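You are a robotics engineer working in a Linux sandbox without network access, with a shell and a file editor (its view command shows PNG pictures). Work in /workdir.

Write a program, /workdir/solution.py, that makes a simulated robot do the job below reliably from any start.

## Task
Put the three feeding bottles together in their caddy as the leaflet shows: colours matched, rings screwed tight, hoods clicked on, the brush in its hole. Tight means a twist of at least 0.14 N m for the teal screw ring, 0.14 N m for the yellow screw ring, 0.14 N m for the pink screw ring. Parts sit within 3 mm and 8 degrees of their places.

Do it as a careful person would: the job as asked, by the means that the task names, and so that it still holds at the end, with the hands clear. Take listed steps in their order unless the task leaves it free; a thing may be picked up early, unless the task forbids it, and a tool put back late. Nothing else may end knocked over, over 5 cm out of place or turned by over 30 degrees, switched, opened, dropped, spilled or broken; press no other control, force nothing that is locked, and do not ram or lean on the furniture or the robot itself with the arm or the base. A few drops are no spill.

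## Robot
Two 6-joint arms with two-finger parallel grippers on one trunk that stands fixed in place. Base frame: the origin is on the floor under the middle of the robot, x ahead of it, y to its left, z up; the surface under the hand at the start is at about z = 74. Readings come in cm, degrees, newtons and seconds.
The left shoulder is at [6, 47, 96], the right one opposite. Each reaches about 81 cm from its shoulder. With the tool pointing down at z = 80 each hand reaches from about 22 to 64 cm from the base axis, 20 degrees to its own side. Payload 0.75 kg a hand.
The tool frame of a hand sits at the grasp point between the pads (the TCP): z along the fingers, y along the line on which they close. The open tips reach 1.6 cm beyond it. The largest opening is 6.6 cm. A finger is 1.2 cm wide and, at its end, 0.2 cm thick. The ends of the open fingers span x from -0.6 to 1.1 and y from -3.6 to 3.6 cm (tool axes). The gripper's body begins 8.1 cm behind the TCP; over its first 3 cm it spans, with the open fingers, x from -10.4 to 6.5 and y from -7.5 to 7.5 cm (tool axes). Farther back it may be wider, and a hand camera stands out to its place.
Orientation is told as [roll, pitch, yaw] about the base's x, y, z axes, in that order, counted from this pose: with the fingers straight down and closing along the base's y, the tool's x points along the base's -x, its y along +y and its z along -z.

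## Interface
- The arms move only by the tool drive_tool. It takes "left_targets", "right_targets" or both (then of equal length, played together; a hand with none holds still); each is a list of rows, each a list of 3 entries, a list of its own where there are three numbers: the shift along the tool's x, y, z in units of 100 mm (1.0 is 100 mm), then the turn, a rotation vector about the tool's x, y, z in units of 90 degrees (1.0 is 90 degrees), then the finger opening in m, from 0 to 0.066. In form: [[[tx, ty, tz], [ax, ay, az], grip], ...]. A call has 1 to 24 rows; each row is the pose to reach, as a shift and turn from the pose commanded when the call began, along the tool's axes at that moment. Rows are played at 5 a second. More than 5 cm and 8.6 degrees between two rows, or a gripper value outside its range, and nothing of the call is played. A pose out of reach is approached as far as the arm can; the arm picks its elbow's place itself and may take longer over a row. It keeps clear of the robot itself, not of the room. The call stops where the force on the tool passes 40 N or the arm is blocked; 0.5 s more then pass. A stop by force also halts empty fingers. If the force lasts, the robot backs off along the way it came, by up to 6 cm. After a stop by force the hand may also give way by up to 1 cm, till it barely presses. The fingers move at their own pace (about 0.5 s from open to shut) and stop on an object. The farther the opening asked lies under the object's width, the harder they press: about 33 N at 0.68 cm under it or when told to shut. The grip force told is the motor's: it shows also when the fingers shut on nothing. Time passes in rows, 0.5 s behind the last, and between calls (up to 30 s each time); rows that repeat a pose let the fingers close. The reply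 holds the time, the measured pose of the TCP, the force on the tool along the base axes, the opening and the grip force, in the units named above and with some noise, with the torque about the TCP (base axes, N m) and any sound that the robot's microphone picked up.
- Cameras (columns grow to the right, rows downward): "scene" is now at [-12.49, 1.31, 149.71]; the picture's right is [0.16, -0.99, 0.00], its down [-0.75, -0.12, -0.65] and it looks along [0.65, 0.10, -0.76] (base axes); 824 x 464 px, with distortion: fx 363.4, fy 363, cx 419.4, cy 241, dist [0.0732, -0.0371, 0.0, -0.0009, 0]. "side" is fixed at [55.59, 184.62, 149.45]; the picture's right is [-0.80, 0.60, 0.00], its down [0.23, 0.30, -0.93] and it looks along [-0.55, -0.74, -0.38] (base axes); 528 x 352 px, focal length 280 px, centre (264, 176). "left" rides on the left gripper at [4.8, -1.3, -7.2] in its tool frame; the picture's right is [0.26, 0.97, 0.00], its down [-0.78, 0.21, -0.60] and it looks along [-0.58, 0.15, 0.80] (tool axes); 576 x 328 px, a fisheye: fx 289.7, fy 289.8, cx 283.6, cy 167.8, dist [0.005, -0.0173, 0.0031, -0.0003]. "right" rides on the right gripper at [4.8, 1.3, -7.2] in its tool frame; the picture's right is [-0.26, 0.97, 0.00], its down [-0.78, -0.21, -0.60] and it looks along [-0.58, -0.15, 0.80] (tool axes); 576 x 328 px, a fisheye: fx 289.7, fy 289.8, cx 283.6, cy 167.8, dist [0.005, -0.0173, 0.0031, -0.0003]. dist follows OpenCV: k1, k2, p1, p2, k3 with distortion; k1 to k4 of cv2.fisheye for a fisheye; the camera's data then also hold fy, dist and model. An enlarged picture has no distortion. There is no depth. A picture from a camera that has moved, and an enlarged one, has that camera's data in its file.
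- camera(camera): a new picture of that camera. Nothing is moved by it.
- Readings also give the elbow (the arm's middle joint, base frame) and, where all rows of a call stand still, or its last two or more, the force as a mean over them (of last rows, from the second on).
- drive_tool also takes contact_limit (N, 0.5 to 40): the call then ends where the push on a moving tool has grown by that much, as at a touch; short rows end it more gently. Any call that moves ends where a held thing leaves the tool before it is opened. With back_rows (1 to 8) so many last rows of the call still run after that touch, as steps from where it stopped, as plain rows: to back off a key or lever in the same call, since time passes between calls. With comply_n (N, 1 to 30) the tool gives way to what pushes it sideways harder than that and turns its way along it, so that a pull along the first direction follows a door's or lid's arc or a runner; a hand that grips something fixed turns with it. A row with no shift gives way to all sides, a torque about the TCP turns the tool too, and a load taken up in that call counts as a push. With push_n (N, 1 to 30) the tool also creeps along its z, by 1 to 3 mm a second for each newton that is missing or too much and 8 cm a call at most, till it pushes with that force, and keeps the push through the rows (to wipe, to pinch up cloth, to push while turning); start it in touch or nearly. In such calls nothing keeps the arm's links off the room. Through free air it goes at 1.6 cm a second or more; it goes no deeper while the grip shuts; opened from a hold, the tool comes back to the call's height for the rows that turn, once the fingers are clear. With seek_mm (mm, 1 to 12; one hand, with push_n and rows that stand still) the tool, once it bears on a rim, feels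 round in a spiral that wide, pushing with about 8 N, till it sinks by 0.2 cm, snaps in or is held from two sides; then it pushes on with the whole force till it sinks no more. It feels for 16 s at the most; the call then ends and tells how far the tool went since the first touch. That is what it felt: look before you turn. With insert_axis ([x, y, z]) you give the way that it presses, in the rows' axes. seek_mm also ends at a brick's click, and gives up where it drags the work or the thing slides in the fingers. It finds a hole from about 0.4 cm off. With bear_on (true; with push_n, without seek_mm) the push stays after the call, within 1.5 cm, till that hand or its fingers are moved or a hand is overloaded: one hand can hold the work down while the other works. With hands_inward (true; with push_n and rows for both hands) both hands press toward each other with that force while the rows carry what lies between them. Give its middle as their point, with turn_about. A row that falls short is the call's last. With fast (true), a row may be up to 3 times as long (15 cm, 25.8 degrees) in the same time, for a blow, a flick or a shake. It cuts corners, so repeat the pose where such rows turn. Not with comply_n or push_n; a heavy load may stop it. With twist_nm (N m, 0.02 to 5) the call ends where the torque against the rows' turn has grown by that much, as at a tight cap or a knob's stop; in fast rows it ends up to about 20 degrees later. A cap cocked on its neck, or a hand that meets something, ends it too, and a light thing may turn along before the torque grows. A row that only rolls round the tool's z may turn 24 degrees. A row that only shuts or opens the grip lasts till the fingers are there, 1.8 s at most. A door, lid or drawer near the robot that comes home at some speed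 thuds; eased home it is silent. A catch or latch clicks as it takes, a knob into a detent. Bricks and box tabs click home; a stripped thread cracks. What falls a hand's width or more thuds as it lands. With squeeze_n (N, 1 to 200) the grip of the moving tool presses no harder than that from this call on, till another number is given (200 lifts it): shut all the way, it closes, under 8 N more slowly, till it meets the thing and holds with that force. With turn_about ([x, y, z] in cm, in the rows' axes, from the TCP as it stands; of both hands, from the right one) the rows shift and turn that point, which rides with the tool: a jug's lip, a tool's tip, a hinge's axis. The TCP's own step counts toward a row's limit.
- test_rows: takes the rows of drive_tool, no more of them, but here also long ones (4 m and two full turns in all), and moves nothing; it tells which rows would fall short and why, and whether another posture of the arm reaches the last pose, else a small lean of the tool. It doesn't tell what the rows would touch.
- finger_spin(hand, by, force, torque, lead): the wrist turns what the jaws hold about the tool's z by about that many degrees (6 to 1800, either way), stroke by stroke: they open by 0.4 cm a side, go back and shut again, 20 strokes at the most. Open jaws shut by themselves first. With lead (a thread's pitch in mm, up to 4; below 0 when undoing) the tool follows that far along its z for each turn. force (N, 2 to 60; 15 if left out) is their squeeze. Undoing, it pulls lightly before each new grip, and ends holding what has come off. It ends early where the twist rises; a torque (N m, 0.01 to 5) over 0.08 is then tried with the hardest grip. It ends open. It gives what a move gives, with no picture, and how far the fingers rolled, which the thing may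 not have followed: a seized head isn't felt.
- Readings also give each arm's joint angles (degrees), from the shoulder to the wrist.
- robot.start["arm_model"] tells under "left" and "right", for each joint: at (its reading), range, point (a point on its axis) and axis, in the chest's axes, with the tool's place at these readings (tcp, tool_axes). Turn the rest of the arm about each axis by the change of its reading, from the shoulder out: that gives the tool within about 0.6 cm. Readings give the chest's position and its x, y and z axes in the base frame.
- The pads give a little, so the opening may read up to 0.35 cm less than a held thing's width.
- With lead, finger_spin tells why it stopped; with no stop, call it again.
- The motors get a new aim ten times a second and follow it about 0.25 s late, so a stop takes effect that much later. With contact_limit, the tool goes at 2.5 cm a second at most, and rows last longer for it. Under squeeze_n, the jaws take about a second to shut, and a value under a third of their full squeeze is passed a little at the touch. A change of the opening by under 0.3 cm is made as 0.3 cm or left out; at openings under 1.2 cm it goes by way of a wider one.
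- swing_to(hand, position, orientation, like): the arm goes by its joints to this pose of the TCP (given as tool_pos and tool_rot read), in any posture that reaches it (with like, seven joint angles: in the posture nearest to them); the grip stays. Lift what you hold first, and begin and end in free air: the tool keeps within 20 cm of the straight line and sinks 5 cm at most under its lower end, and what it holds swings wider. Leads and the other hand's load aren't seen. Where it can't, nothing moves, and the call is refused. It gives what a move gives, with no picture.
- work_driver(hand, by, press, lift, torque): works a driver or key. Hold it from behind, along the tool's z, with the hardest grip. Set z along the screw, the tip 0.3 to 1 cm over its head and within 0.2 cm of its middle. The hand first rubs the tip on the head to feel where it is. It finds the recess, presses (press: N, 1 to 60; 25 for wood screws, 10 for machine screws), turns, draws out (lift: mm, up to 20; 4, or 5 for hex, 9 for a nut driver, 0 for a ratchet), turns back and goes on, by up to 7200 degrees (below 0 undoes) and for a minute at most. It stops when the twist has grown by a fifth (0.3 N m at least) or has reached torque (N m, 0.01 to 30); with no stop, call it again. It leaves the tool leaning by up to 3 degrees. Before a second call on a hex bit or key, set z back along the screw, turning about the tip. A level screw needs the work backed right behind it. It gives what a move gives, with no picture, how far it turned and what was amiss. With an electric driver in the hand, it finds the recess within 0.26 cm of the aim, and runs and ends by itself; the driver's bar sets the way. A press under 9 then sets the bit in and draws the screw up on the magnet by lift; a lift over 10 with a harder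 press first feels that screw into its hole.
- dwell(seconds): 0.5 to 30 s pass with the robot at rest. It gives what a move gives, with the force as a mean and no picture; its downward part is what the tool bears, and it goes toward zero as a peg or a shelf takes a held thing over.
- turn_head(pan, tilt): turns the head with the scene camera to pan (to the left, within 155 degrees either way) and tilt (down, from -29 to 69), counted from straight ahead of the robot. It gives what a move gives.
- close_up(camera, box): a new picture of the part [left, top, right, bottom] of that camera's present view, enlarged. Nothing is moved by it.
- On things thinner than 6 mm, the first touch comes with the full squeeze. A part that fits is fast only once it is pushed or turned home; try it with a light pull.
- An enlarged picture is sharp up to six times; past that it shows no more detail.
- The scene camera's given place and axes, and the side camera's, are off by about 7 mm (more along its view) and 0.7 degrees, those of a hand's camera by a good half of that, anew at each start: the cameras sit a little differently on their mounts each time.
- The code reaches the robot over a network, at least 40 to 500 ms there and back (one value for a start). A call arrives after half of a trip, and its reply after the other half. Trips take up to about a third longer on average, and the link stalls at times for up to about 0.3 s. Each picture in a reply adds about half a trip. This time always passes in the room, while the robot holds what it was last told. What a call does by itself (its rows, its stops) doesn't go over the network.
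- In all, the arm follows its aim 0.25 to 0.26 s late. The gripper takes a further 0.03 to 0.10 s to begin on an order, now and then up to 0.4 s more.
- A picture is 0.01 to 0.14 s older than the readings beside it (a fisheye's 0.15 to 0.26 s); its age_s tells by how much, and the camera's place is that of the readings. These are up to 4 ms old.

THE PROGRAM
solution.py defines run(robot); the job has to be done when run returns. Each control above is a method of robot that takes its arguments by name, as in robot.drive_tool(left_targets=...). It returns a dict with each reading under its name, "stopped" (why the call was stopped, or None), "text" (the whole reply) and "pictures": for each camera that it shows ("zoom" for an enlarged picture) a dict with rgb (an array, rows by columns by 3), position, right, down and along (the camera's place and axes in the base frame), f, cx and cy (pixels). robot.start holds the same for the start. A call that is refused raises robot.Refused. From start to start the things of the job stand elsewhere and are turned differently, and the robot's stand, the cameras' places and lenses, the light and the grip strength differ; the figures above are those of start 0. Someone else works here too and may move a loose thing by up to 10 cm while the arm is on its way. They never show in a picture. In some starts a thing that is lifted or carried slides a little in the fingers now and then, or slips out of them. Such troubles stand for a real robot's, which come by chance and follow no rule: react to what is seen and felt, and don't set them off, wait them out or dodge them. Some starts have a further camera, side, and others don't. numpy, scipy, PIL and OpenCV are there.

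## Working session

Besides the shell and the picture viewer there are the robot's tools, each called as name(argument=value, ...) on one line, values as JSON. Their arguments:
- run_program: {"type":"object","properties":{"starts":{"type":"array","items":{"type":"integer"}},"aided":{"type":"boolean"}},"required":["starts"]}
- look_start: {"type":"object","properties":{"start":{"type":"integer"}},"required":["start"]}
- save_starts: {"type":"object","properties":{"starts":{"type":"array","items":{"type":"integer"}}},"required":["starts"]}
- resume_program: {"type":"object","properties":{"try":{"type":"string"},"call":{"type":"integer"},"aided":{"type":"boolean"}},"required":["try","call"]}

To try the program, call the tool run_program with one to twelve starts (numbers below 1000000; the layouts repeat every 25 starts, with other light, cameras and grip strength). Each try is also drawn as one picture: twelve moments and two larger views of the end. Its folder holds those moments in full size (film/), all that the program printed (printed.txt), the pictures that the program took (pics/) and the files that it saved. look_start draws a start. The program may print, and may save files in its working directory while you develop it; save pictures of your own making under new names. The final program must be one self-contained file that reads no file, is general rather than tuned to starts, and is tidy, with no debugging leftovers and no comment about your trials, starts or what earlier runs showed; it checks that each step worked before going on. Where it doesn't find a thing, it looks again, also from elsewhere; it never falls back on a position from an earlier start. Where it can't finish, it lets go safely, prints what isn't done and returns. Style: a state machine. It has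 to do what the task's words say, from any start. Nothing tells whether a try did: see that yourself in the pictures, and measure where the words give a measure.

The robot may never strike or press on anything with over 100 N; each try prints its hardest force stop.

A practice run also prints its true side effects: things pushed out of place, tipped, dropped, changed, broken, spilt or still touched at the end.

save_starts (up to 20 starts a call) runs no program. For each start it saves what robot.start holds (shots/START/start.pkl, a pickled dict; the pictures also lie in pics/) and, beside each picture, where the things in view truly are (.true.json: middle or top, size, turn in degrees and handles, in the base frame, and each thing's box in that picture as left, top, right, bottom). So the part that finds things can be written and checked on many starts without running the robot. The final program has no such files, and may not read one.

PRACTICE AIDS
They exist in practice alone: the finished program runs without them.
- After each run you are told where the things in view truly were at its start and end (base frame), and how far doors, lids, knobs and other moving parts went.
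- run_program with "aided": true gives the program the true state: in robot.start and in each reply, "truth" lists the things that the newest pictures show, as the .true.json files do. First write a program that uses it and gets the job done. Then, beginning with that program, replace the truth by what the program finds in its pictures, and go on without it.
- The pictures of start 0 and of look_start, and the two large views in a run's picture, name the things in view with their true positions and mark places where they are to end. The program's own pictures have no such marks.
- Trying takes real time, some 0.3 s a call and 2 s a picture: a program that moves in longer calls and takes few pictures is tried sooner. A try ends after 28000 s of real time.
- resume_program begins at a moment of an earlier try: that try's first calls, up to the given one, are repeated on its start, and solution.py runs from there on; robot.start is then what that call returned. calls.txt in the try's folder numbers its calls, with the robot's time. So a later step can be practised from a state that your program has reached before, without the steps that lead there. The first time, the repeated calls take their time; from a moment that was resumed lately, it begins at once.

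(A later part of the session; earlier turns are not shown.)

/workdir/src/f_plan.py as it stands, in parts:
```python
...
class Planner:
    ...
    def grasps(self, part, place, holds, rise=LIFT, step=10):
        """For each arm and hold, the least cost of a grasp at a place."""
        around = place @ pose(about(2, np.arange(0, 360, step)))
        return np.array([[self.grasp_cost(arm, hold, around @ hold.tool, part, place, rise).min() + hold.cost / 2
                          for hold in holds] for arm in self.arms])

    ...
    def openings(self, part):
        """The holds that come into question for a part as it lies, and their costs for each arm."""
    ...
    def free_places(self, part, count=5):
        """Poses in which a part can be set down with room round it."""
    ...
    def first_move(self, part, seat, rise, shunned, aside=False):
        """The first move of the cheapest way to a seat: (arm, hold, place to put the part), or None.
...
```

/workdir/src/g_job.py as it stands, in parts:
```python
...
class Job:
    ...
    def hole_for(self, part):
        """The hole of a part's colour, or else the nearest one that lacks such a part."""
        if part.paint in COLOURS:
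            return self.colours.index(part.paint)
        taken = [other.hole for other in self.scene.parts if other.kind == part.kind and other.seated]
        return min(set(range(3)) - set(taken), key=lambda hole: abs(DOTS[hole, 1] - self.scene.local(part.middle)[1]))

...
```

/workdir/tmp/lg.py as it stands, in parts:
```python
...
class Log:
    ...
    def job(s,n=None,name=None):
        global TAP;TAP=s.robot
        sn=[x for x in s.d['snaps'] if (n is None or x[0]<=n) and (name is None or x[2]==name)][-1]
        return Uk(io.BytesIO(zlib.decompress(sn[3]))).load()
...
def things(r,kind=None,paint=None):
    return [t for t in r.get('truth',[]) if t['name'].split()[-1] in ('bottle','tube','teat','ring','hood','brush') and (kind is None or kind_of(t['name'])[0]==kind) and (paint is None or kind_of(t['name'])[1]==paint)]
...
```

```bash
cd /workdir; cat src/f_plan.py
```

```text
# ---------------------------------------------------------------- planning

def hand_balls(arm, opening):
    """Balls (x, y, z, radius) in tool axes that fill the hand; those of its body include a margin."""
    balls = []
    for z in (1.47, 1.0, 0.35, -0.6, -1.9, -3.6):
        back, inner, front, outer = finger_section(z)
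        radius = (outer - inner) / 2
        balls += [[x, side * (opening / 2 + inner + radius), z, radius]
                  for x in np.linspace(back + radius, front - radius, 3) for side in (1, -1)]
    balls += [[x, side * (opening / 2 + 1.6), -6.3, 1.8] for x in (-1.6, 0.6) for side in (1, -1)]
    balls += [[x, y, -9.2, 2.0] for x in (-2.3, 1.3) for y in np.linspace(-6.3, 6.3, 7)]
    balls += [[5.1, -1.3 * arm.side, -7.5, 2.3], [3.8, -1.3 * arm.side, -10, 2.3]]
    balls += [[x, 0, -11.4, 3.4] for x in (-9.7, -7, -4)] + [[0, 0, z, 4.2] for z in (-13, -16.5, -20)]
    return np.array(balls)


class Hold:
    """A way to hold a part. The fingers close across its axis; slant is their angle from that axis.

    Their tips reach past the axis by depth. Where they come from the part's top they stay above its
    height low, from its bottom under high; with low equal to high they aim at that height."""

    def __init__(self, slant, roll, low, high, depth, width, play, cost, seats):
        axes = pointing(0, slant, roll)
        reach = depth * math.cos(math.radians(slant)) + 0.65 * math.sin(math.radians(slant)) * np.sign(90.1 - slant)
        self.height = (low if slant <= 90 else high) + reach * (low != high)
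        self.tool = pose(axes, self.height * UP - axes @ [0.2, 0, 1.6 - depth])
        self.slant, self.roll, self.width, self.cost, self.seats = slant, roll, width, cost, seats
        self.opening = min(width + play, FULL_OPENING)


def holds_on(low, high, depth, width, slants, best, cost=0.0, seats=(0, 180), play=1.8):
    return [Hold(slant, roll, low, high, depth, width, play, cost + abs(slant - best) / 25 + roll / 180,
                 roll in seats and slant < 80) for slant in slants for roll in (0, 180)]


def tight_holds(heights, width, slants, depth=0.5):
    return [hold for height in heights
            for hold in holds_on(height, height, depth, width, range(*slants, 5), 90, 3.0, (), 1.0)]


STEEP = (0, 15, 25, 35, 45, 55, 65)
HOLDS = {
    "bottle": (holds_on(4.9, 8.0, 1.5, 5.4, (25, 35, 45, 55, 65, 75, 90, 105, 120, 135), 40, seats=[0])
               + holds_on(2.5, 5.0, 1.2, 5.4, (45, 60, 75, 90, 105, 120, 130, 140), 90, 0.5, ())),
    "vent": (holds_on(6.56, 7.5, 0.7, VENT_CAP, STEEP, 25, play=1.1)
             + holds_on(6.35, 6.35, 0.7, 4.0, (30, 45, 60, 75, 90, 105, 120, 135), 75, 1.0, (), 1.4)
             + holds_on(3.6, 3.6, 0.5, 0.8, (70, 80, 90, 100, 110, 120, 135), 90, 1.5, (), 1.3)),
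    "teat": (holds_on(0.7, 1.4, 0.9, TEAT_WIDTH, STEEP, 25)
             + holds_on(0.15, 0.15, 0.7, 4.04, (60, 75, 90, 105, 120, 135), 100, 2.0, (), 1.4)),
    "ring": holds_on(0.35, 2.0, 0.9, 5.16, STEEP + (115, 135, 150), 25),
    "hood": holds_on(0.6, 3.0, 1.0, 5.1, STEEP + (115, 135, 150), 25),
    "brush": (holds_on(4.0, 6.0, 1.2, 1.2, (35, 45, 55, 65, 75), 40)
              + holds_on(5.6, 5.6, 0.45, 1.2, (50, 55, 60, 65, 70, 75, 90), 60, 2.0)),
}
# Shallower holds for getting a part out of a tight corner.
TIGHT_HOLDS = {
    "bottle": tight_holds((2.0, 4.0, 7.0), 5.4, (30, 150), 0.8),
    "vent": (tight_holds([7.3], VENT_CAP, (20, 70)) + tight_holds([6.35], 4.0, (20, 150))
             + tight_holds((2.5, 3.5, 4.2), 0.8, (55, 145), 0.4)),
    "teat": tight_holds([1.2], TEAT_WIDTH, (0, 70)) + tight_holds([0.15], 4.04, (40, 170)),
    "ring": tight_holds([1.5], 5.16, (0, 180), 0.6),
    "hood": tight_holds((1.6, 2.2), 5.1, (0, 180), 0.6),
    "brush": tight_holds((3.0, 5.0), 1.2, (40, 140)),
}
TURNING_HOLDS = holds_on(0.35, 2.0, 1.1, 5.16, range(0, 75, 10), 0, play=1.0)
PUSHING_HOLDS = holds_on(4.25, 5.0, 0, 0, STEEP, 0, play=0)
STROKE_STEP, STROKE_ROWS = 7.5, 16
STANDOFF, LIFT = 7.0, 3.0
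# The tilts at which a part may be set down on its way; the second, for a part that is not upright now.
RELAY_RESTS = {"bottle": (0, 90), "vent": (75,), "teat": (0, 113), "ring": (0, 90), "hood": (0, 90), "brush": (88,)}
RELAY_COST = 6.0
WHOLE_BOTTLE = Shape([(0, 0), (2.7, 0), (2.7, 14), (1.7, 15.4), (0, 15.4)])


class Planner:
    """Chooses holds, places to set a part down on its way, and paths."""

    def __init__(self, scene, arms):
        self.scene, self.arms = scene, arms

    def grasp_cost(self, arm, hold, tools, part, place, rise, leeway=0.0):
        """How awkward it is to take or leave a part at a place from these tool poses; infinite if it cannot be."""
        cost = np.full(len(tools), np.inf)
        able = np.flatnonzero((tools[:, 2, 2] < leeway - 0.2) & (arm.ease(tools) > -3 * leeway))
        if len(able):
            tools, balls = tools[able], hand_balls(arm, hold.opening)
            ease = arm.ease(np.stack([tools, backed(tools, STANDOFF), shifted(tools, rise * UP)])).min(0)
            points = apply(np.stack([backed(tools, d) for d in (0, 1.5, 3.5, 6)]), balls[:, :3])
            room = (self.scene.clearance(points, [part, "table", "mat"]) - balls[:, 3]).min((0, 2))
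            own = (BODIES[part.kind].distance(apply(inverse(place), points)) - balls[:, 3]).min((0, 2))
            ground = (self.scene.height(points[0]) - balls[:, 3]).min(1)
            awkward = (6 * np.maximum(1 - room, 0) ** 2 + 8 * np.maximum(0.25 - ground, 0)
                       + 20 * np.maximum(0.08 - own, 0) + np.maximum(1 - ease, 0)
                       + abs(arm.joints_for(tools)[0][:, 3]) / 80 + 2 * abs(tools[:, 2, 1]))
            possible = (ease > -3 * leeway) & (np.min([room, ground, own], 0) > -0.25 - leeway)
            cost[able] = np.where(possible, awkward, np.inf)
        return cost

    def grasps(self, part, place, holds, rise=LIFT, step=10):
        """For each arm and hold, the least cost of a grasp at a place."""
        around = place @ pose(about(2, np.arange(0, 360, step)))
        return np.array([[self.grasp_cost(arm, hold, around @ hold.tool, part, place, rise).min() + hold.cost / 2
                          for hold in holds] for arm in self.arms])

    def grasp(self, arm, hold, part, place, rise=LIFT, near=None):
        """The best tool pose for a hold at a place; with near, one that differs little from that pose."""
        tools = place @ pose(about(2, np.arange(0, 360, 2.5))) @ hold.tool
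        cost = self.grasp_cost(arm, hold, tools, part, place, rise, 0.15)
        if near is not None:
            cost += norm(turn_of(tools[:, :3, :3] @ near[:3, :3].T)) / 12
        if not np.isfinite(cost.min()):
            raise Setback(f"there is no room for the {arm.name} hand at the {part}")
        return tools[cost.argmin()]

    def widest(self, arm, tool, part, least):
        """The widest opening with which the fingers have as much room round a part as with the least."""
        tools, openings = np.stack([backed(tool, d) for d in (0, 1.5, 3.5)]), np.linspace(FULL_OPENING, least, 5)
        rooms = []
        for opening in openings:
            balls = hand_balls(arm, opening)
            ground = self.scene.height(apply(tool, balls[:, :3])) - balls[:, 3]
            rooms.append([min(self.room(balls, tools, [part, "table", "mat"]).min(), 0.8), min(ground.min(), 0.3)])
        return openings[np.argmax(np.all(np.array(rooms) > np.array(rooms[-1]) - 0.05, 1))]

    def best_hold(self, part, holds):
        """The arm and the hold that serve best at a part where it is."""
        costs = self.grasps(part, part.pose, holds)
        i, j = np.unravel_index(costs.argmin(), costs.shape)
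        return self.arms[i], holds[j]

    def resting_place(self, arm, hold, part, origin):
        """A free place on which a held part can be put down as it is held, or else the one it came from."""
        places = self.free_places(part, 8)
        costs = [self.grasps(part, place, [hold])[self.arms.index(arm), 0] for place in places]
        return places[np.argmin(costs)] if np.isfinite(min(costs, default=np.inf)) else origin

    def stroke(self, ring):
        """The best arm and hold for turning a ring, and the tool poses of its longest clockwise stroke."""
        around = ring.pose @ pose(about(2, -np.arange(0, 360, STROKE_STEP)))
        best, most = None, 0
        for arm, hold in itertools.product(self.arms, TURNING_HOLDS):
            tools = around @ hold.tool
            fine = (self.grasp_cost(arm, hold, tools, ring, ring.pose, -1.5) < 3) & (arm.ease(tools) > 0.5)
            fine &= abs(arm.joints_for(tools)[0][:, 4]) > 25
            runs = np.cumprod([np.roll(fine, -k) for k in range(STROKE_ROWS + 1)], 0).sum(0)
            firsts = np.flatnonzero(runs == runs.max())
            merit = STROKE_STEP * (runs.max() - 1) - hold.slant - hold.roll / 9
            if runs.max() > 4 and (best is None or merit > most):
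                best, most = (arm, hold, np.roll(tools, -firsts[len(firsts) // 2], 0)[:runs.max()]), merit
        if best is None:
            raise Setback(f"there is no room to turn the {ring}")
        return best

    def openings(self, part):
        """The holds that come into question for a part as it lies, and their costs for each arm."""
        holds = HOLDS[part.kind]
        costs = self.grasps(part, part.pose, holds, step=5)
        if costs.min() > 5:
            tight = self.grasps(part, part.pose, TIGHT_HOLDS[part.kind], step=5)
            best = np.argsort(tight.min(0))[:10]
            holds, costs = holds + [TIGHT_HOLDS[part.kind][k] for k in best], np.c_[costs, tight[:, best]]
        return holds, costs

    def free_places(self, part, count=5):
        """Poses in which a part can be set down with room round it."""
        scene = self.scene
        spots = np.array([scene.spot(x, y) for x in np.arange(-17, 2, 2.0) for y in np.arange(-32, 29, 2.0)])
        room = scene.clearance(spots + UP, [part, "table", "mat"], 8.0)
        merit = room - 0.04 * norm((spots - [40, 0, 0])[:, :2])
        places, upright = [], part.pose[2, 2] > 0.7 and part.kind != "bottle"
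        for _ in range(count):
            best = np.argmax(merit)
            merit[norm(spots - spots[best]) < 9] = -np.inf
            for tilt in RELAY_RESTS[part.kind][:1 if upright else 2]:
                for azimuth in range(0, 360, 30) if tilt else [0]:
                    place = resting(part.kind, spots[best], tilt, azimuth)
                    skin = apply(place, SKINS[part.kind])
                    if (scene.clearance(skin, [part, "table", "mat"]).min() > 1.0
                            and scene.local(skin)[:, 0].min() > MAT_LOW[0]):
                        places.append(place)
        return places

    def walled_in(self, part, seats):
        """Whether the bottles, once they stand at their seats, would be in the way of taking a part."""
        posts, now = self.scene.posts, self.openings(part)[1].min()
        self.scene.posts = posts + [(WHOLE_BOTTLE, seat) for seat in seats]
        later = self.openings(part)[1].min()
        self.scene.posts = posts
        return later > now + 2

    def first_move(self, part, seat, rise, shunned, aside=False):
        """The first move of the cheapest way to a seat: (arm, hold, place to put the part), or None.

        shunned lists the arms and holds that have failed. With aside, that move only sets the part down in the open."""
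        holds, start = self.openings(part)
        start += [[shunned.count((arm, hold)) * 3 for hold in holds] for arm in self.arms]
        places = [seat]
        costs = [self.grasps(part, seat, holds, rise) + [0 if hold.seats else np.inf for hold in holds]]
        if aside or (start + costs[0]).min() > RELAY_COST + 2:
            places += self.free_places(part)
            costs += [self.grasps(part, place, holds) for place in places[1:]]
        costs = np.array(costs)
        steps = (costs[:, None] + costs[None]).min((2, 3)) + RELAY_COST
        onward = np.r_[0, np.full(len(places) - 1, np.inf)]
        for _ in range(3):
            onward = np.minimum(onward, (steps + onward).min(1))
        total = start + costs + onward[:, None, None]
        total[0] += np.inf if aside else 0
        k, i, j = np.unravel_index(total.argmin(), total.shape)
        return (self.arms[i], holds[j], places[k]) if np.isfinite(total.min()) else None

    # -- paths and places to look from

    def room(self, balls, tools, without=()):
        """How near balls that ride with the tool come to anything, for each tool pose."""
        return (self.scene.clearance(apply(tools, balls[:, :3]), without) - balls[:, 3]).min(-1)

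    def route(self, arm, goal, balls, without=()):
        """Joint angles to pass on the way to a goal. The arm rears up at the shoulder as far as it needs to."""
        start, end = arm.q, arm.joints_for(goal)[0]
        ends = self.room(balls, arm.tool_at(np.array([start, end])), without)
        rear = np.array([0, -1.0, 0, 0, 0, 0])
        best, most = None, -np.inf
        for first, last in sorted(itertools.product((0, 5, 11, 18, 27, 38, 50), repeat=2), key=sum):
            corners = [start] + [start + first * rear] * (first > 0) + [end + last * rear] * (last > 0) + [end]
            tools = arm.tool_at(np.vstack([np.linspace(a, b, int(abs(b - a).max() / 2.5) + 2)
                                           for a, b in zip(corners, corners[1:])]))
            away = norm(tools[:, None, :3, 3] - tools[[0, -1], :3, 3])
            wanted = np.minimum((np.minimum(ends, 1.0) - 0.3 + 0.15 * away).min(1), 1.5)
            spare = (self.room(balls, tools, without) - wanted).min()
            if spare > most:
                best, most = corners[1:], spare
            if spare > 0:
                break
        return best

    def viewpoints(self, arm, target, distances, balls, rolls=(0,), without=()):
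        """Tool poses with room round them that look at a target, and the camera's places there."""
        tools = np.vstack([looking_at(arm, target, distance, np.arange(-180, 180, 10), tilt, roll)
                           for distance in distances for tilt in range(0, 70, 10) for roll in rolls])
        tools = tools[(arm.ease(tools) > 0.3) & (abs(arm.joints_for(tools)[0][:, 3]) < 70)]
        tools = tools[self.room(balls, tools, without) > 1.5]
        return tools, (tools @ arm.camera_mount())[:, :3, 3]

    def lookouts(self, arm, tool, balls, target, without=()):
        """Tool poses much like one, with room round them, that have a target somewhere in their picture."""
        sights = unit([[x, y, 1] for x in (-0.45, 0, 0.45) for y in (-0.7, -0.35, 0, 0.35, 0.7)])
        targets = apply(arm.mount, np.vstack([distance * sights for distance in (19, 26)]))
        tools = np.vstack([pose(axes, target - targets @ axes.T)
                           for axes in tool[:3, :3] @ about(1, np.array([-30, -15, 0, 15, 30]))])
        tools = tools[(arm.ease(tools) > 0.3) & (tools[:, 2, 2] < -0.2)]
        return tools[self.room(balls, tools, without) > 1.2] if len(tools) else tools

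    def overview(self, arm, target, distance, swing, slope=0.6):
        """A tool pose that looks down on a target from the arm's side of it, swung round it by an angle."""
        for farther in (0, -6, 6, 14, 24):
            tools, eyes = self.viewpoints(arm, target, [distance + farther], hand_balls(arm, arm.gap))
            if len(tools):
                outward = about(2, swing) @ unit((target - arm.shoulder) * [1, 1, 0])
                return tools[np.argmin(angle(target - eyes, slope * outward - UP))]
        raise Setback(f"the {arm.name} hand finds no place to look from")
```

```bash
cd /workdir; cat src/x_dev.py; cat build.py; cat tmp/lg.py; tail -5 runs/026_start85/calls.txt; ls runs/026_start85/pics | tail; ls -la runs/026_start85
```

```text
import pickle, time, traceback, base64, zlib, copy
np.set_printoptions(linewidth=200, suppress=True, precision=2)
CAP = globals().get("CAP", 3000)
class Tap:
    def __init__(s, robot, first=0): s._r, s.n, s.start, s.t, s.log, s.truth = robot, first, robot.start, 0, [], {}
    def __getattr__(s, name):
        f = getattr(s._r, name)
        if name == 'Refused': return f
        def call(**kw):
            s.n += 1
            if s.t > CAP: raise KeyboardInterrupt('time cap')
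            r = f(**kw)
            s.t = r.get('time', s.t)
            s.log.append((s.n, name, {k: (v if not k.endswith('targets') else len(v)) for k, v in kw.items()}, {k: v for k, v in r.items() if k not in ('pictures',)}))
            return r
        return call
DEV = dict(views={}, snaps=[], notes=[])
_vi = View.__init__
def _view_init(self, arm, picture):
    _vi(self, arm, picture); self.number = arm.robot.n
    DEV['views'][self.number] = dict(hand=arm.name, q=self.q, gap=self.gap, lens=self.lens, cal=arm.calibration.copy(), white=arm.white.copy())
View.__init__ = _view_init
def note(*a):
    DEV['notes'].append(f"[{TAP.n} {TAP.t:.0f}s] " + ' '.join(str(x) for x in a))
class Pk(pickle.Pickler):
    def persistent_id(s, o):
        if isinstance(o, Tap): return ('robot',)
        if isinstance(o, Shape):
            for k, v in globals().items():
                if v is o: return ('global', k)
        if isinstance(o, Hold):
            for k, v in HOLDS.items():
                if o in v: return ('hold', k, v.index(o))
        if isinstance(o, type) and o.__name__ in ('Job', 'Arm', 'Scene', 'Planner', 'Part', 'View', 'Hold') : return ('global', o.__name__)
        if isinstance(o, np.ndarray) and o.size > 50000: return ('none',)
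class Uk(pickle.Unpickler):
    def persistent_load(s, p):
        return {'robot': lambda: TAP, 'global': lambda: globals()[p[1]], 'hold': lambda: HOLDS[p[1]][p[2]], 'none': lambda: None}[p[0]]()
View.__getstate__ = lambda s: {k: v for k, v in s.__dict__.items() if k in ('arm', 'lens', 'q', 'gap', 'number', 'tool', 'camera', 'eye')}
Arm.__getstate__ = lambda s: {k: (v if k != 'reply' else None) for k, v in s.__dict__.items()}
import io
def snap(job, name):
    b = io.BytesIO(); Pk(b).dump(job); DEV['snaps'].append((TAP.n, TAP.t, name, zlib.compress(b.getvalue())))
def unsnap(b): return Uk(io.BytesIO(zlib.decompress(b))).load()
def dev_save():
    st = dict(TAP.start); st['pictures'] = {h: dict(st['pictures'][h], rgb=np.zeros((328, 576, 0))) for h in HANDS}
    pickle.dump(dict(DEV, start=st, log=TAP.log), open('log.pkl', 'wb'))
    open('notes.txt', 'w').write('\n'.join(DEV['notes']) + '\n')
def _watch(name):
    f = getattr(Job, name)
    def g(self):
        snap(self, name); note('STATE', name, getattr(self, 'part', '') or '')
        try: return f(self)
        except (Setback, TAP.Refused) as e: note('SETBACK', e); raise
    g.__name__ = name
    setattr(Job, name, g)
import inspect
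for _n, _f in list(vars(Job).items()):
    if inspect.isfunction(_f) and _f.__code__.co_argcount == 1 and _n not in ('run',) and _f.__code__.co_firstlineno >= Job.begin.__code__.co_firstlineno * 0 and _n in STATES: _watch(_n)
def run(robot):
    global TAP
    TAP = Tap(robot, RESUME[0] if RESUME else 0); t0 = time.process_time()
    if RESUME:
        TAP.start = dict(robot.start); TAP.start.update(RESUME[3])
        job = unsnap(RESUME[2]); job.begin = getattr(job, RESUME[1])
        for a in job.arms: a.reply = robot.start
        for p in job.scene.parts:
            pass
        job.views = []
    else: job = Job(TAP)
    try: job.run()
    except BaseException: print(traceback.format_exc()[-1500:])
    finally:
        job.__dict__.pop('begin', None); snap(job, 'end'); dev_save(); print(f'calls {TAP.n} time {TAP.t:.0f} cpu {time.process_time() - t0:.0f} views {len(DEV["views"])}')
_send = Arm.send
def _logged(self, aims, opening=None, **o):
    r = _send(self, aims, opening, **o)
    DEV.setdefault('aims', []).append((TAP.n, self.name, np.array(aims[-1]), self.q.copy(), r))
    return r
Arm.send = _logged
import sys,glob,re,pickle,base64,zlib
src=''.join(open(f).read() for f in sorted(glob.glob('/workdir/src/[a-w]_*.py')))
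args=sys.argv[1:]
if 'final' in args:
    open('/workdir/solution.py','w').write(re.sub(r'\n *note\(.*\)  # dev','',src));sys.exit()
extra=''.join(open(f'/workdir/src/{a}').read() for a in args if a.endswith('.py'));args=[a for a in args if not a.endswith('.py')]
body=src[src.index('    # -- states'):]
states=re.findall(r'    def (\w+)\(self\):',body+extra)
res='None'
if args:
    d=pickle.load(open(glob.glob(f'/workdir/runs/{args[0]}*')[0]+'/log.pkl','rb'))
    s=[s for s in d['snaps'] if s[0]==int(args[1]) and (len(args)<4 or s[2]==args[3])][0]
    print('resume',s[:3])
    blob=pickle.dumps((s[0],args[2] if len(args)>2 else s[2],s[3],{k:d['start'][k] for k in ('pictures','arm_model')}))
    res=f'__import__("pickle").loads(__import__("base64").b64decode({base64.b64encode(blob)!r}))'
open('/workdir/solution.py','w').write(src+extra+f'\nSTATES={states!r}\nRESUME={res}\n'+open('/workdir/src/x_dev.py').read())
from ld import *
import re,os,zlib,io
_dev=open('/workdir/src/x_dev.py').read()
exec(_dev[_dev.index('class Pk'):_dev.index('View.__getstate__')])
class Tap: pass
class Log:
    def __init__(s,run,st):
        s.dir=sorted(glob.glob(f'/workdir/runs/{int(run):03d}_start{st}')+glob.glob(f'/workdir/runs/{int(run):03d}_start{st}_*'))[0];s.d=pickle.load(open(s.dir+'/log.pkl','rb'));s.st=st
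        s.robot=Rb();s.robot.start=s.d['start'];s.calls={c[0]:c for c in s.d['log']}
        s.files=dict(zip(list(s.d['views'])[::-1],sorted(glob.glob(s.dir+'/pics/*_zoom.png'),key=lambda f:-int(os.path.basename(f).split('_')[0]))))
    def job(s,n=None,name=None):
        global TAP;TAP=s.robot
        sn=[x for x in s.d['snaps'] if (n is None or x[0]<=n) and (name is None or x[2]==name)][-1]
        return Uk(io.BytesIO(zlib.decompress(sn[3]))).load()
    def view(s,n,job,own=False):
        e=s.d['views'][n];v=View.__new__(View);v.arm=job.arms[HANDS.index(e['hand'])];v.lens=e['lens'];v.q=e['q'];v.gap=e['gap'];v.outlines={};v.tints={};v.number=n
        v.rgb=cv2.imread(s.files[n])[:,:,::-1].copy()
        if own: v.arm.calibration=e['cal']
        v.update();return v
    def views(s,a,b,job): return [s.view(n,job) for n in s.d['views'] if a<n<=b]
    def span(s,name,k=0):
        S=s.d['snaps'];i=[i for i,x in enumerate(S) if x[2]==name][k];return S[i][0],S[i+1][0]
def brief(sc,T,tol=.6,atol=8):
    b=[t for k,c,t in T if k=='brush'][0]['centre'];off=sc.caddy[:3,3]-[b[0]+15,b[1]+14.8,78];out=[]
    for p in sc.parts:
        if p.pose is None: out.append(f'{p}: LOST');continue
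        t=min([t for k,cc,t in T if k==p.kind and cc==p.paint],key=lambda t:norm(t['centre']-cen(p)))
        e=cen(p)-t['centre']-off;a=angle(p.pose[:3,2],UP)
        if norm(e)>tol or abs(a-t['tilt'])>atol: out.append(f"{p}: {e.round(1)} {a:.0f}/{t['tilt']}")
    return f'off {off[:2]} '+'; '.join(out)
def things(r,kind=None,paint=None):
    return [t for t in r.get('truth',[]) if t['name'].split()[-1] in ('bottle','tube','teat','ring','hood','brush') and (kind is None or kind_of(t['name'])[0]==kind) and (paint is None or kind_of(t['name'])[1]==paint)]
def nearest(r,kind,paint,p):
    T=things(r,kind,paint); return min(T,key=lambda t:norm(t['centre']-p)) if T else None
def offset(L):
    j=L.job(name='choose');b=[t for c in L.d['log'][:150] for t in things(c[3],'brush')][0]['centre']
    return np.array([b[0]+15,b[1]+14.8,78])-j.scene.frame[:3,3]
def noted(L,key):
    for line in L.d['notes']:
        w=line.split('] ',1)[1]
        if w.startswith(key): yield int(line[1:].split()[0]),w
141 270.5 s dwell
142 270.8 s close_up
143 274.0 s drive_tool
144 275.2 s dwell
145 275.4 s close_up
164_zoom.json
164_zoom.png
168_zoom.json
168_zoom.png
171_zoom.json
171_zoom.png
174_zoom.json
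174_zoom.png
178_zoom.json
178_zoom.png
total 1356
drwxr-xr-x  4 agent agent    4096 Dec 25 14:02 .
drwxr-xr-x 96 agent agent    4096 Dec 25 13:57 ..
-rw-r--r--  1 agent agent    2861 Jan  1  1970 calls.txt
drwxr-xr-x  2 agent agent    4096 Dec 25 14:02 film
-rw-r--r--  1 agent agent 1247634 Jan  1  1970 film.png
drwxr-xr-x  2 agent agent    4096 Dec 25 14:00 pics
-rw-r--r--  1 agent agent       0 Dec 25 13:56 printed.txt
-rw-r--r--  1 agent agent  116003 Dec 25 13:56 solution.py
```

```bash
cd /workdir/tmp; cat t47.py; cat t46.py; cat sh.py; cat ld.py; free -m; ls -la ../runs/026_start84 ../runs/026_start86
```

```text
from lg import *
L=Log(25,53)
j=L.job(463,'choose');pl=j.planner;p=[p for p in j.scene.parts if str(p)=='teal ring'][0]
h,c=pl.openings(p);o=np.argsort(c.min(0))[:5];print(p.middle,[(h[k].slant,h[k].roll,round(h[k].height,2),round(float(c[:,k].min()),1)) for k in o])
m=pl.first_move(p,j.seat('ring',0),6,[]);print(m[0].name,m[1].slant,m[2][:3,3])
from lg import *
import resource,time
L=Log(25,53);S=[s for s in L.d['snaps'] if s[2]=='survey'][0];j=L.job(S[0],'survey');n=[s for s in L.d['snaps'] if s[2]=='choose'][0][0]
print('loaded',resource.getrusage(0).ru_maxrss//1024)
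V=L.views(S[0],n,j);print(len(V),resource.getrusage(0).ru_maxrss//1024);t=time.process_time()
j.scene.boxes.pop('unseen');j.scene.find_leaflet(V);print('leaflet',time.process_time()-t,resource.getrusage(0).ru_maxrss//1024);j.scene.observe(V);print('observe',time.process_time()-t,resource.getrusage(0).ru_maxrss//1024)
from lg import *
# usage: sh.py run start cols size n... (suffix o: overlay of next snapshot)
L=Log(sys.argv[1],sys.argv[2]);ims=[]
for a in sys.argv[5:]:
    n=int(a.rstrip('om'));S=[x for x in L.d['snaps'] if x[0]>=n][0];j=L.job(S[0],S[2]);v=L.view(n,j)
    if a[-1]=='o':
        if j.held is not None: j.part.pose=v.tool@j.held
        im=overlay(v,j.scene,.15)
    elif a[-1]=='m': im=painted(v)[::-1,::-1]
    else: im=v.rgb[::-1,::-1]
    im=np.ascontiguousarray(im);cv2.putText(im,a,(5,30),0,1,(0,0,255),2);ims.append(im)
grid(ims,int(sys.argv[3]),size=int(sys.argv[4]))
import sys,pickle;sys.path.insert(0,'/workdir')
import glob
src=''.join(open(f).read() for f in sorted(glob.glob('/workdir/src/[a-w]_*.py')))
exec(compile(src,'lib','exec'))
np.set_printoptions(linewidth=200,suppress=True,precision=2)
class Rb: pass
def load(run,st):
    d=pickle.load(open(f'/workdir/runs/{run}_start{st}/log.pkl','rb'))
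    r=Rb();r.start=pickle.load(open(f'/workdir/shots/{st%25}/start.pkl','rb'))
    arms={h:Arm(r,h) for h in HANDS}
    for h,c in zip(HANDS,d['cal']): arms[h].calibration=c if len(c)>15 else np.insert(c,9,[0,0])
    V=[]
    for e in d['views']:
        v=View.__new__(View);v.arm=arms[e['hand']];v.rgb=e['rgb'];v.lens=e['lens'];v.q=e['q'];v.gap=e['gap'];v.tag=e['tag'];v.e=e;v.outlines={};v.tints={};v.update();V.append(v)
    return d,arms,V
def grid(ims,n,name='/workdir/tmp/a.png',size=None):
    if size: ims=[cv2.resize(i,(size,size),interpolation=cv2.INTER_AREA) for i in ims]
    ims=list(ims)
    while len(ims)%n: ims.append(np.zeros_like(ims[0]))
    cv2.imwrite(name,np.vstack([np.hstack(ims[i:i+n]) for i in range(0,len(ims),n)])[:,:,::-1])
def poly(im,uv,col,closed=False): cv2.polylines(im,[np.round(uv*16).astype(np.int32)],closed,col,1,cv2.LINE_AA,4)
def rectify(v,T,e1,e2,r1,r2,s=30,off=np.zeros(3),gamma=.55,step=2):
    a=np.arange(r1[0],r1[1],1/s);b=np.arange(r2[1],r2[0],-1/s)
    P=off+a[None,:,None]*np.array(e1)+b[:,None,None]*np.array(e2)
    uv=v.pixels(apply(T,P.reshape(-1,3))).reshape(len(b),len(a),2).astype(np.float32)
    im=cv2.remap(v.rgb,uv[...,0],uv[...,1],cv2.INTER_CUBIC)
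    im=(255*(im/255.)**gamma).astype(np.uint8);o=im.copy()
    for x in np.arange(np.ceil(r1[0]/step)*step,r1[1],step):
        u=int(round((x-r1[0])*s));cv2.line(o,(u,0),(u,len(b)),(255,0,0),1);cv2.putText(im,f'{x:g}',(u+2,12),0,.4,(0,0,255))
    for y in np.arange(np.ceil(r2[0]/step)*step,r2[1],step):
        u=int(round((r2[1]-y)*s));cv2.line(o,(0,u),(len(a),u),(255,0,0),1);cv2.putText(im,f'{y:g}',(2,u-2),0,.4,(0,0,255))
    return cv2.addWeighted(im,.7,o,.3,0)

def recal(run,st):
    import os
    d,arms,V=load(run,st);fn=f'/workdir/tmp/r_{run}_{st}.pkl'
    if os.path.exists(fn): cal,caddy=pickle.load(open(fn,'rb'))
    else:
        S=[(v,*f[:2]) for v in V if v.tag in('cal','survey') for f in [sight_caddy(v,78)] if f]
        caddy,m=calibrate(list(arms.values()),S,d['caddy']);cal=[a.calibration for a in arms.values()]
        print(caddy[:3,3],np.degrees(np.arctan2(caddy[1,0],caddy[0,0])),m.round(1),*cal,sep='\n')
        pickle.dump((cal,caddy),open(fn,'wb'))
    for a,c in zip(arms.values(),cal): a.calibration=c
    for v in V: v.update()
    for a in arms.values(): a.white=np.median([white_of(v,inverse(caddy)@v.camera) for v in V if v.arm is a and v.tag=='cal'][:3],0)
    return caddy,arms,V
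import json
KN={'feeding bottle':'bottle','vent tube':'vent','bottle teat':'teat','screw ring':'ring','teat hood':'hood','teat brush':'brush'}
def kind_of(name):
    w=name.split();c=w[0] if w[0] in COLOURS else None
    k=KN[' '.join(w[1:] if c else w)];return k,c or {'vent':'purple','teat':'tan','brush':'orange'}[k]
def truth(st):
    allt={}
    for f in glob.glob(f'/workdir/shots/{st%25}/pics/*.true.json'):
        for t in json.load(open(f))['things']: allt[(t['name'],tuple(t['centre']))]=t
    return [(*kind_of(t['name']),t) for t in allt.values()]
COL=dict(teal=(0,255,200),yellow=(255,255,0),pink=(255,60,160),purple=(150,0,255),tan=(170,100,40),orange=(255,80,0),blue=(30,60,110))
def painted(v):
    im=(v.rgb*.4).astype(np.uint8)
    for p,m in v.masks.items(): im[m]=COL[p]
    im[v.blind]=(im[v.blind]*.5+(40,0,0)).astype(np.uint8);return im
def draw(im,v,kind,P,col=(255,0,0),shape=None):
    sh=shape or PAINTED[kind];uv=v.pixels(apply(P,ball(sh.centre,sh.radius*1.1)));lo=np.clip(uv.min(0),0,575).astype(int);hi=np.clip(uv.max(0),0,575).astype(int)
    if (hi-lo).min()<3: return im
    st=max(1,int((hi-lo).max()/130));g=np.stack(np.meshgrid(np.arange(lo[0],hi[0],st),np.arange(lo[1],hi[1],st)),-1)
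    d=passing(sh,P,v.eye,v.rays(g.reshape(-1,2)))[0].reshape(g.shape[:2]).astype(np.float32)
    if st>1: d=cv2.warpAffine(d,np.array([[st,0,0],[0,st,0.]]),((d.shape[1]-1)*st+1,(d.shape[0]-1)*st+1))
    cs,_=cv2.findContours((d<0).astype(np.uint8),cv2.RETR_LIST,cv2.CHAIN_APPROX_NONE);cv2.drawContours(im,cs,-1,col,1,offset=tuple(int(x) for x in lo));return im
def report(sc,T):
    out=[]
    for p in sc.parts:
        if p.pose is None: out.append(f'{p}: LOST');continue
        c=[t for k,cc,t in T if k==p.kind and cc==p.paint]
        if not c: out.append(f'{p}: no truth {p.middle}');continue
        t=min(c,key=lambda t:norm(t['centre']-cen(p)))
        out.append(f"{p}: {cen(p)-t['centre']} {angle(p.pose[:3,2],UP):.0f}/{t['tilt']}")
    print('; '.join(out))
def overlay(v,sc,a=.3):
    im=cv2.addWeighted(painted(v),a,v.rgb,1-a,0)
    for p in sc.parts:
        if p.pose is not None and angle(p.middle-v.eye,v.camera[:3,2])<50: draw(im,v,p.kind,p.pose,(255,255,255) if p.seated else (255,0,0))
    for s,P in sc.posts:
        if angle(P[:3,3]-v.eye,v.camera[:3,2])<50: draw(im,v,None,P,(0,255,0),s)
    return im[::-1,::-1]

def cen(p): return apply(p.pose,BODIES[p.kind].centre[None])[0]
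               total        used        free      shared  buff/cache   available
Mem:            3984         370        3402          13         452        3613
Swap:              0           0           0
../runs/026_start84:
total 3340
drwxr-xr-x  4 agent agent    4096 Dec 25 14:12 .
drwxr-xr-x 96 agent agent    4096 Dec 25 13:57 ..
-rw-r--r--  1 agent agent    7198 Jan  1  1970 calls.txt
drwxr-xr-x  2 agent agent    4096 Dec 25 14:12 film
-rw-r--r--  1 agent agent 1371392 Jan  1  1970 film.png
-rw-r--r--  1 agent agent 1884119 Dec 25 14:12 log.pkl
-rw-r--r--  1 agent agent    4526 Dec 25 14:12 notes.txt
drwxr-xr-x  2 agent agent   12288 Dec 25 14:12 pics
-rw-r--r--  1 agent agent     210 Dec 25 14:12 printed.txt
-rw-r--r--  1 agent agent  116003 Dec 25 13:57 solution.py

../runs/026_start86:
total 8772
drwxr-xr-x  4 agent agent    4096 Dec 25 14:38 .
drwxr-xr-x 96 agent agent    4096 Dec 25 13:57 ..
-rw-r--r--  1 agent agent   27798 Jan  1  1970 calls.txt
drwxr-xr-x  2 agent agent    4096 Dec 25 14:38 film
-rw-r--r--  1 agent agent 1138637 Jan  1  1970 film.png
-rw-r--r--  1 agent agent 7615061 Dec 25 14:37 log.pkl
-rw-r--r--  1 agent agent   39958 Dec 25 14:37 notes.txt
drwxr-xr-x  2 agent agent   20480 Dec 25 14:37 pics
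-rw-r--r--  1 agent agent     229 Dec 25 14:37 printed.txt
-rw-r--r--  1 agent agent  116003 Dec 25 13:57 solution.py
```

View /workdir/runs/026_start84/film.png

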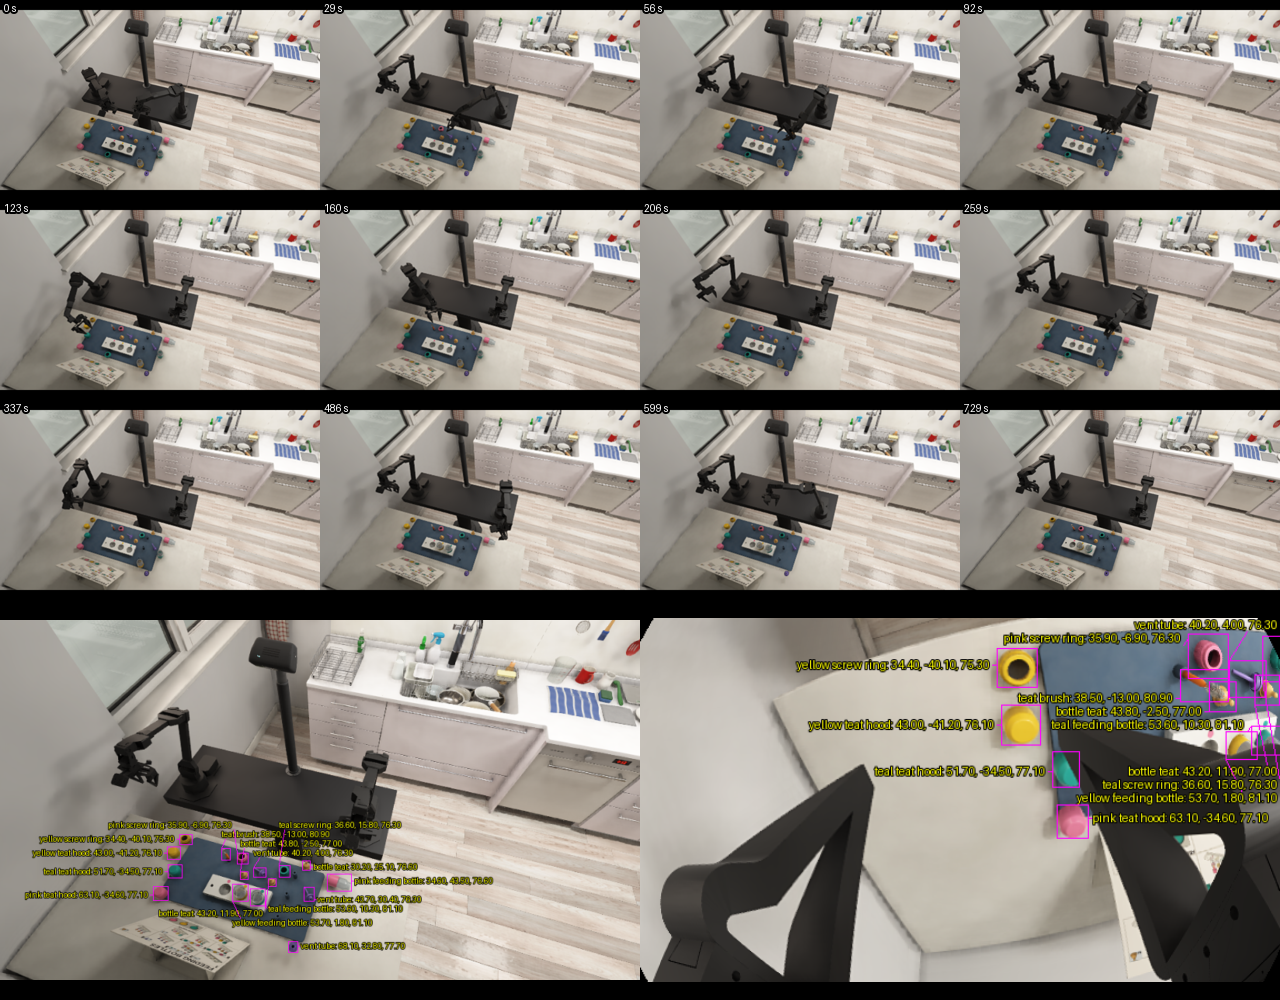

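```bash
cd /workdir/tmp; export OMP_NUM_THREADS=1 OPENBLAS_NUM_THREADS=1; cat > t48.py <<'E'
from lg import *
L=Log(26,84)
j=L.job(247,'choose');pl=j.planner;p=[p for p in j.scene.parts if str(p)=='pink bottle'][0]
print(p.pose, j.colours)
h,c=pl.openings(p);o=np.argsort(c.min(0))[:8];print(p.middle,[(h[k].slant,h[k].roll,round(h[k].height,2),c[:,k].round(1)) for k in o])
seat=j.seat('bottle',j.hole_for(p))
s=pl.grasps(p,seat,h,4.5);print([(h[k].slant,h[k].roll,round(h[k].height,2),s[:,k].round(1)) for k in np.argsort(s.min(0))[:8]])
P=pl.free_places(p);print(len(P))
for q in P:
    cc=pl.grasps(p,q,h);print(q[:3,3],q[:3,2],'in',(cc+c).min().round(1),'out',(cc+s+[0 if x.seats else np.inf for x in h]).min().round(1))
m=pl.first_move(p,seat,4.5,[]);print(m)
for t in things(L.d['log'][240][3]): print(t['name'],t['centre'],t.get('tilt'))
E
python3 t48.py; ls -d ../runs/*_start9 ../runs/*_start34 ../runs/*_start59
```

```text
[[-0.   -1.    0.05 34.03]
 [ 0.    0.05  1.   38.12]
 [-1.    0.    0.   76.6 ]
 [ 0.    0.    0.    1.  ]] ['teal', 'yellow', 'pink']
[34.15 40.45 76.6 ] [(90, 0, np.float64(3.15), array([0.3, inf])), (45, 0, np.float64(6.42), array([0.7, inf])), (90, 180, np.float64(3.15), array([0.8, inf])), (105, 0, np.float64(4.06), array([0.8, inf])), (55, 0, np.float64(6.29), array([0.9, inf])), (75, 0, np.float64(3.44), array([0.9, inf])), (65, 0, np.float64(6.12), array([ 1., inf])), (90, 0, np.float64(5.55), array([ 1., inf]))]
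[(35, 0, np.float64(6.5), array([inf, 0.1])), (25, 0, np.float64(6.53), array([inf, 0.3])), (45, 0, np.float64(6.42), array([inf, 0.7])), (35, 180, np.float64(6.5), array([inf, 0.8])), (25, 180, np.float64(6.53), array([inf, 0.9])), (55, 0, np.float64(6.29), array([inf,  1.])), (45, 180, np.float64(6.42), array([inf, 1.2])), (55, 180, np.float64(6.29), array([inf, 1.6]))]
43
[ 40.22 -22.18  75.07] [0. 0. 1.] in inf out 0.4
[ 34.82 -22.18  77.77] [1. 0. 0.] in inf out 1.5
[ 35.54 -24.88  77.77] [0.87 0.5  0.  ] in inf out 5.4
[ 37.52 -26.86  77.77] [0.5  0.87 0.  ] in inf out 9.6
[ 40.22 -27.58  77.77] [0. 1. 0.] in inf out inf
[ 42.92 -26.86  77.77] [-0.5   0.87  0.  ] in inf out inf
[ 44.89 -24.88  77.77] [-0.87  0.5   0.  ] in inf out 5.9
[ 45.62 -22.18  77.77] [-1.  0.  0.] in inf out 2.4
[ 44.89 -19.48  77.77] [-0.87 -0.5   0.  ] in inf out 3.3
[ 42.92 -17.51  77.77] [-0.5  -0.87  0.  ] in inf out 2.6
[ 40.22 -16.78  77.77] [-0. -1.  0.] in inf out 2.9
[ 37.52 -17.51  77.77] [ 0.5  -0.87  0.  ] in inf out 5.4
[ 35.54 -19.48  77.77] [ 0.87 -0.5   0.  ] in inf out 2.0
[ 54.22 -24.18  75.07] [0. 0. 1.] in inf out 0.6
[ 48.82 -24.18  77.77] [1. 0. 0.] in inf out inf
[ 49.54 -26.88  77.77] [0.87 0.5  0.  ] in inf out inf
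[ 51.52 -28.86  77.77] [0.5  0.87 0.  ] in inf out inf
[ 54.22 -29.58  77.77] [0. 1. 0.] in inf out 5.6
[ 56.92 -28.86  77.77] [-0.5   0.87  0.  ] in inf out 3.0
[ 58.89 -26.88  77.77] [-0.87  0.5   0.  ] in inf out 5.9
[ 59.62 -24.18  77.77] [-1.  0.  0.] in inf out 2.0
[ 58.89 -21.48  77.77] [-0.87 -0.5   0.  ] in inf out 5.1
[ 56.92 -19.5   77.77] [-0.5  -0.87  0.  ] in inf out 2.1
[ 54.22 -18.78  77.77] [-0. -1.  0.] in inf out 1.9
[ 51.52 -19.5   77.77] [ 0.5  -0.87  0.  ] in inf out 5.3
[ 49.54 -21.48  77.77] [ 0.87 -0.5   0.  ] in inf out 5.6
[54.21 29.82 75.07] [0. 0. 1.] in 1.3 out inf
[48.81 29.82 77.77] [1. 0. 0.] in 0.5 out inf
[49.53 27.12 77.77] [0.87 0.5  0.  ] in 0.5 out inf
[51.51 25.14 77.77] [0.5  0.87 0.  ] in 0.5 out inf
[54.21 24.42 77.77] [0. 1. 0.] in 0.5 out inf
[56.91 25.14 77.77] [-0.5   0.87  0.  ] in 0.5 out inf
[58.88 27.12 77.77] [-0.87  0.5   0.  ] in 1.0 out inf
[59.61 29.82 77.77] [-1.  0.  0.] in 0.5 out inf
[58.88 32.52 77.77] [-0.87 -0.5   0.  ] in 0.5 out inf
[56.91 34.5  77.77] [-0.5  -0.87  0.  ] in 0.5 out inf
[54.21 35.22 77.77] [-0. -1.  0.] in 0.5 out inf
[51.51 34.5  77.77] [ 0.5  -0.87  0.  ] in 0.5 out inf
[49.53 32.52 77.77] [ 0.87 -0.5   0.  ] in 0.5 out inf
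[42.21 19.82 75.07] [0. 0. 1.] in 1.2 out inf
[36.21 29.82 75.07] [0. 0. 1.] in 1.0 out inf
[36.21 24.42 77.77] [0. 1. 0.] in 0.5 out inf
[36.21 35.22 77.77] [-0. -1.  0.] in 0.6 out inf
None
teal feeding bottle [53.6, 10.3, 81.1] 0
vent tube [40.2, 4.0, 76.3] 76
bottle teat [43.2, 11.9, 77.0] 0
yellow feeding bottle [53.7, 1.8, 81.1] 0
vent tube [43.7, 30.4, 76.3] 76
bottle teat [30.2, 25.1, 76.6] 23
pink feeding bottle [34.6, 43.5, 76.6] 90
vent tube [68.1, 32.8, 77.7] 0
bottle teat [43.8, -2.5, 77.0] 0
teat brush [38.5, -13.0, 80.9] 0
teal screw ring [36.6, 15.8, 76.3] 0
teal teat hood [51.7, -34.5, 77.1] 0
yellow screw ring [34.4, -40.1, 75.3] 0
yellow teat hood [43.0, -41.2, 76.1] 0
pink screw ring [35.9, -6.9, 76.3] 0
pink teat hood [63.1, -34.6, 77.1] 0
../runs/006_start9
../runs/008_start9
../runs/020_start34
../runs/025_start59
```

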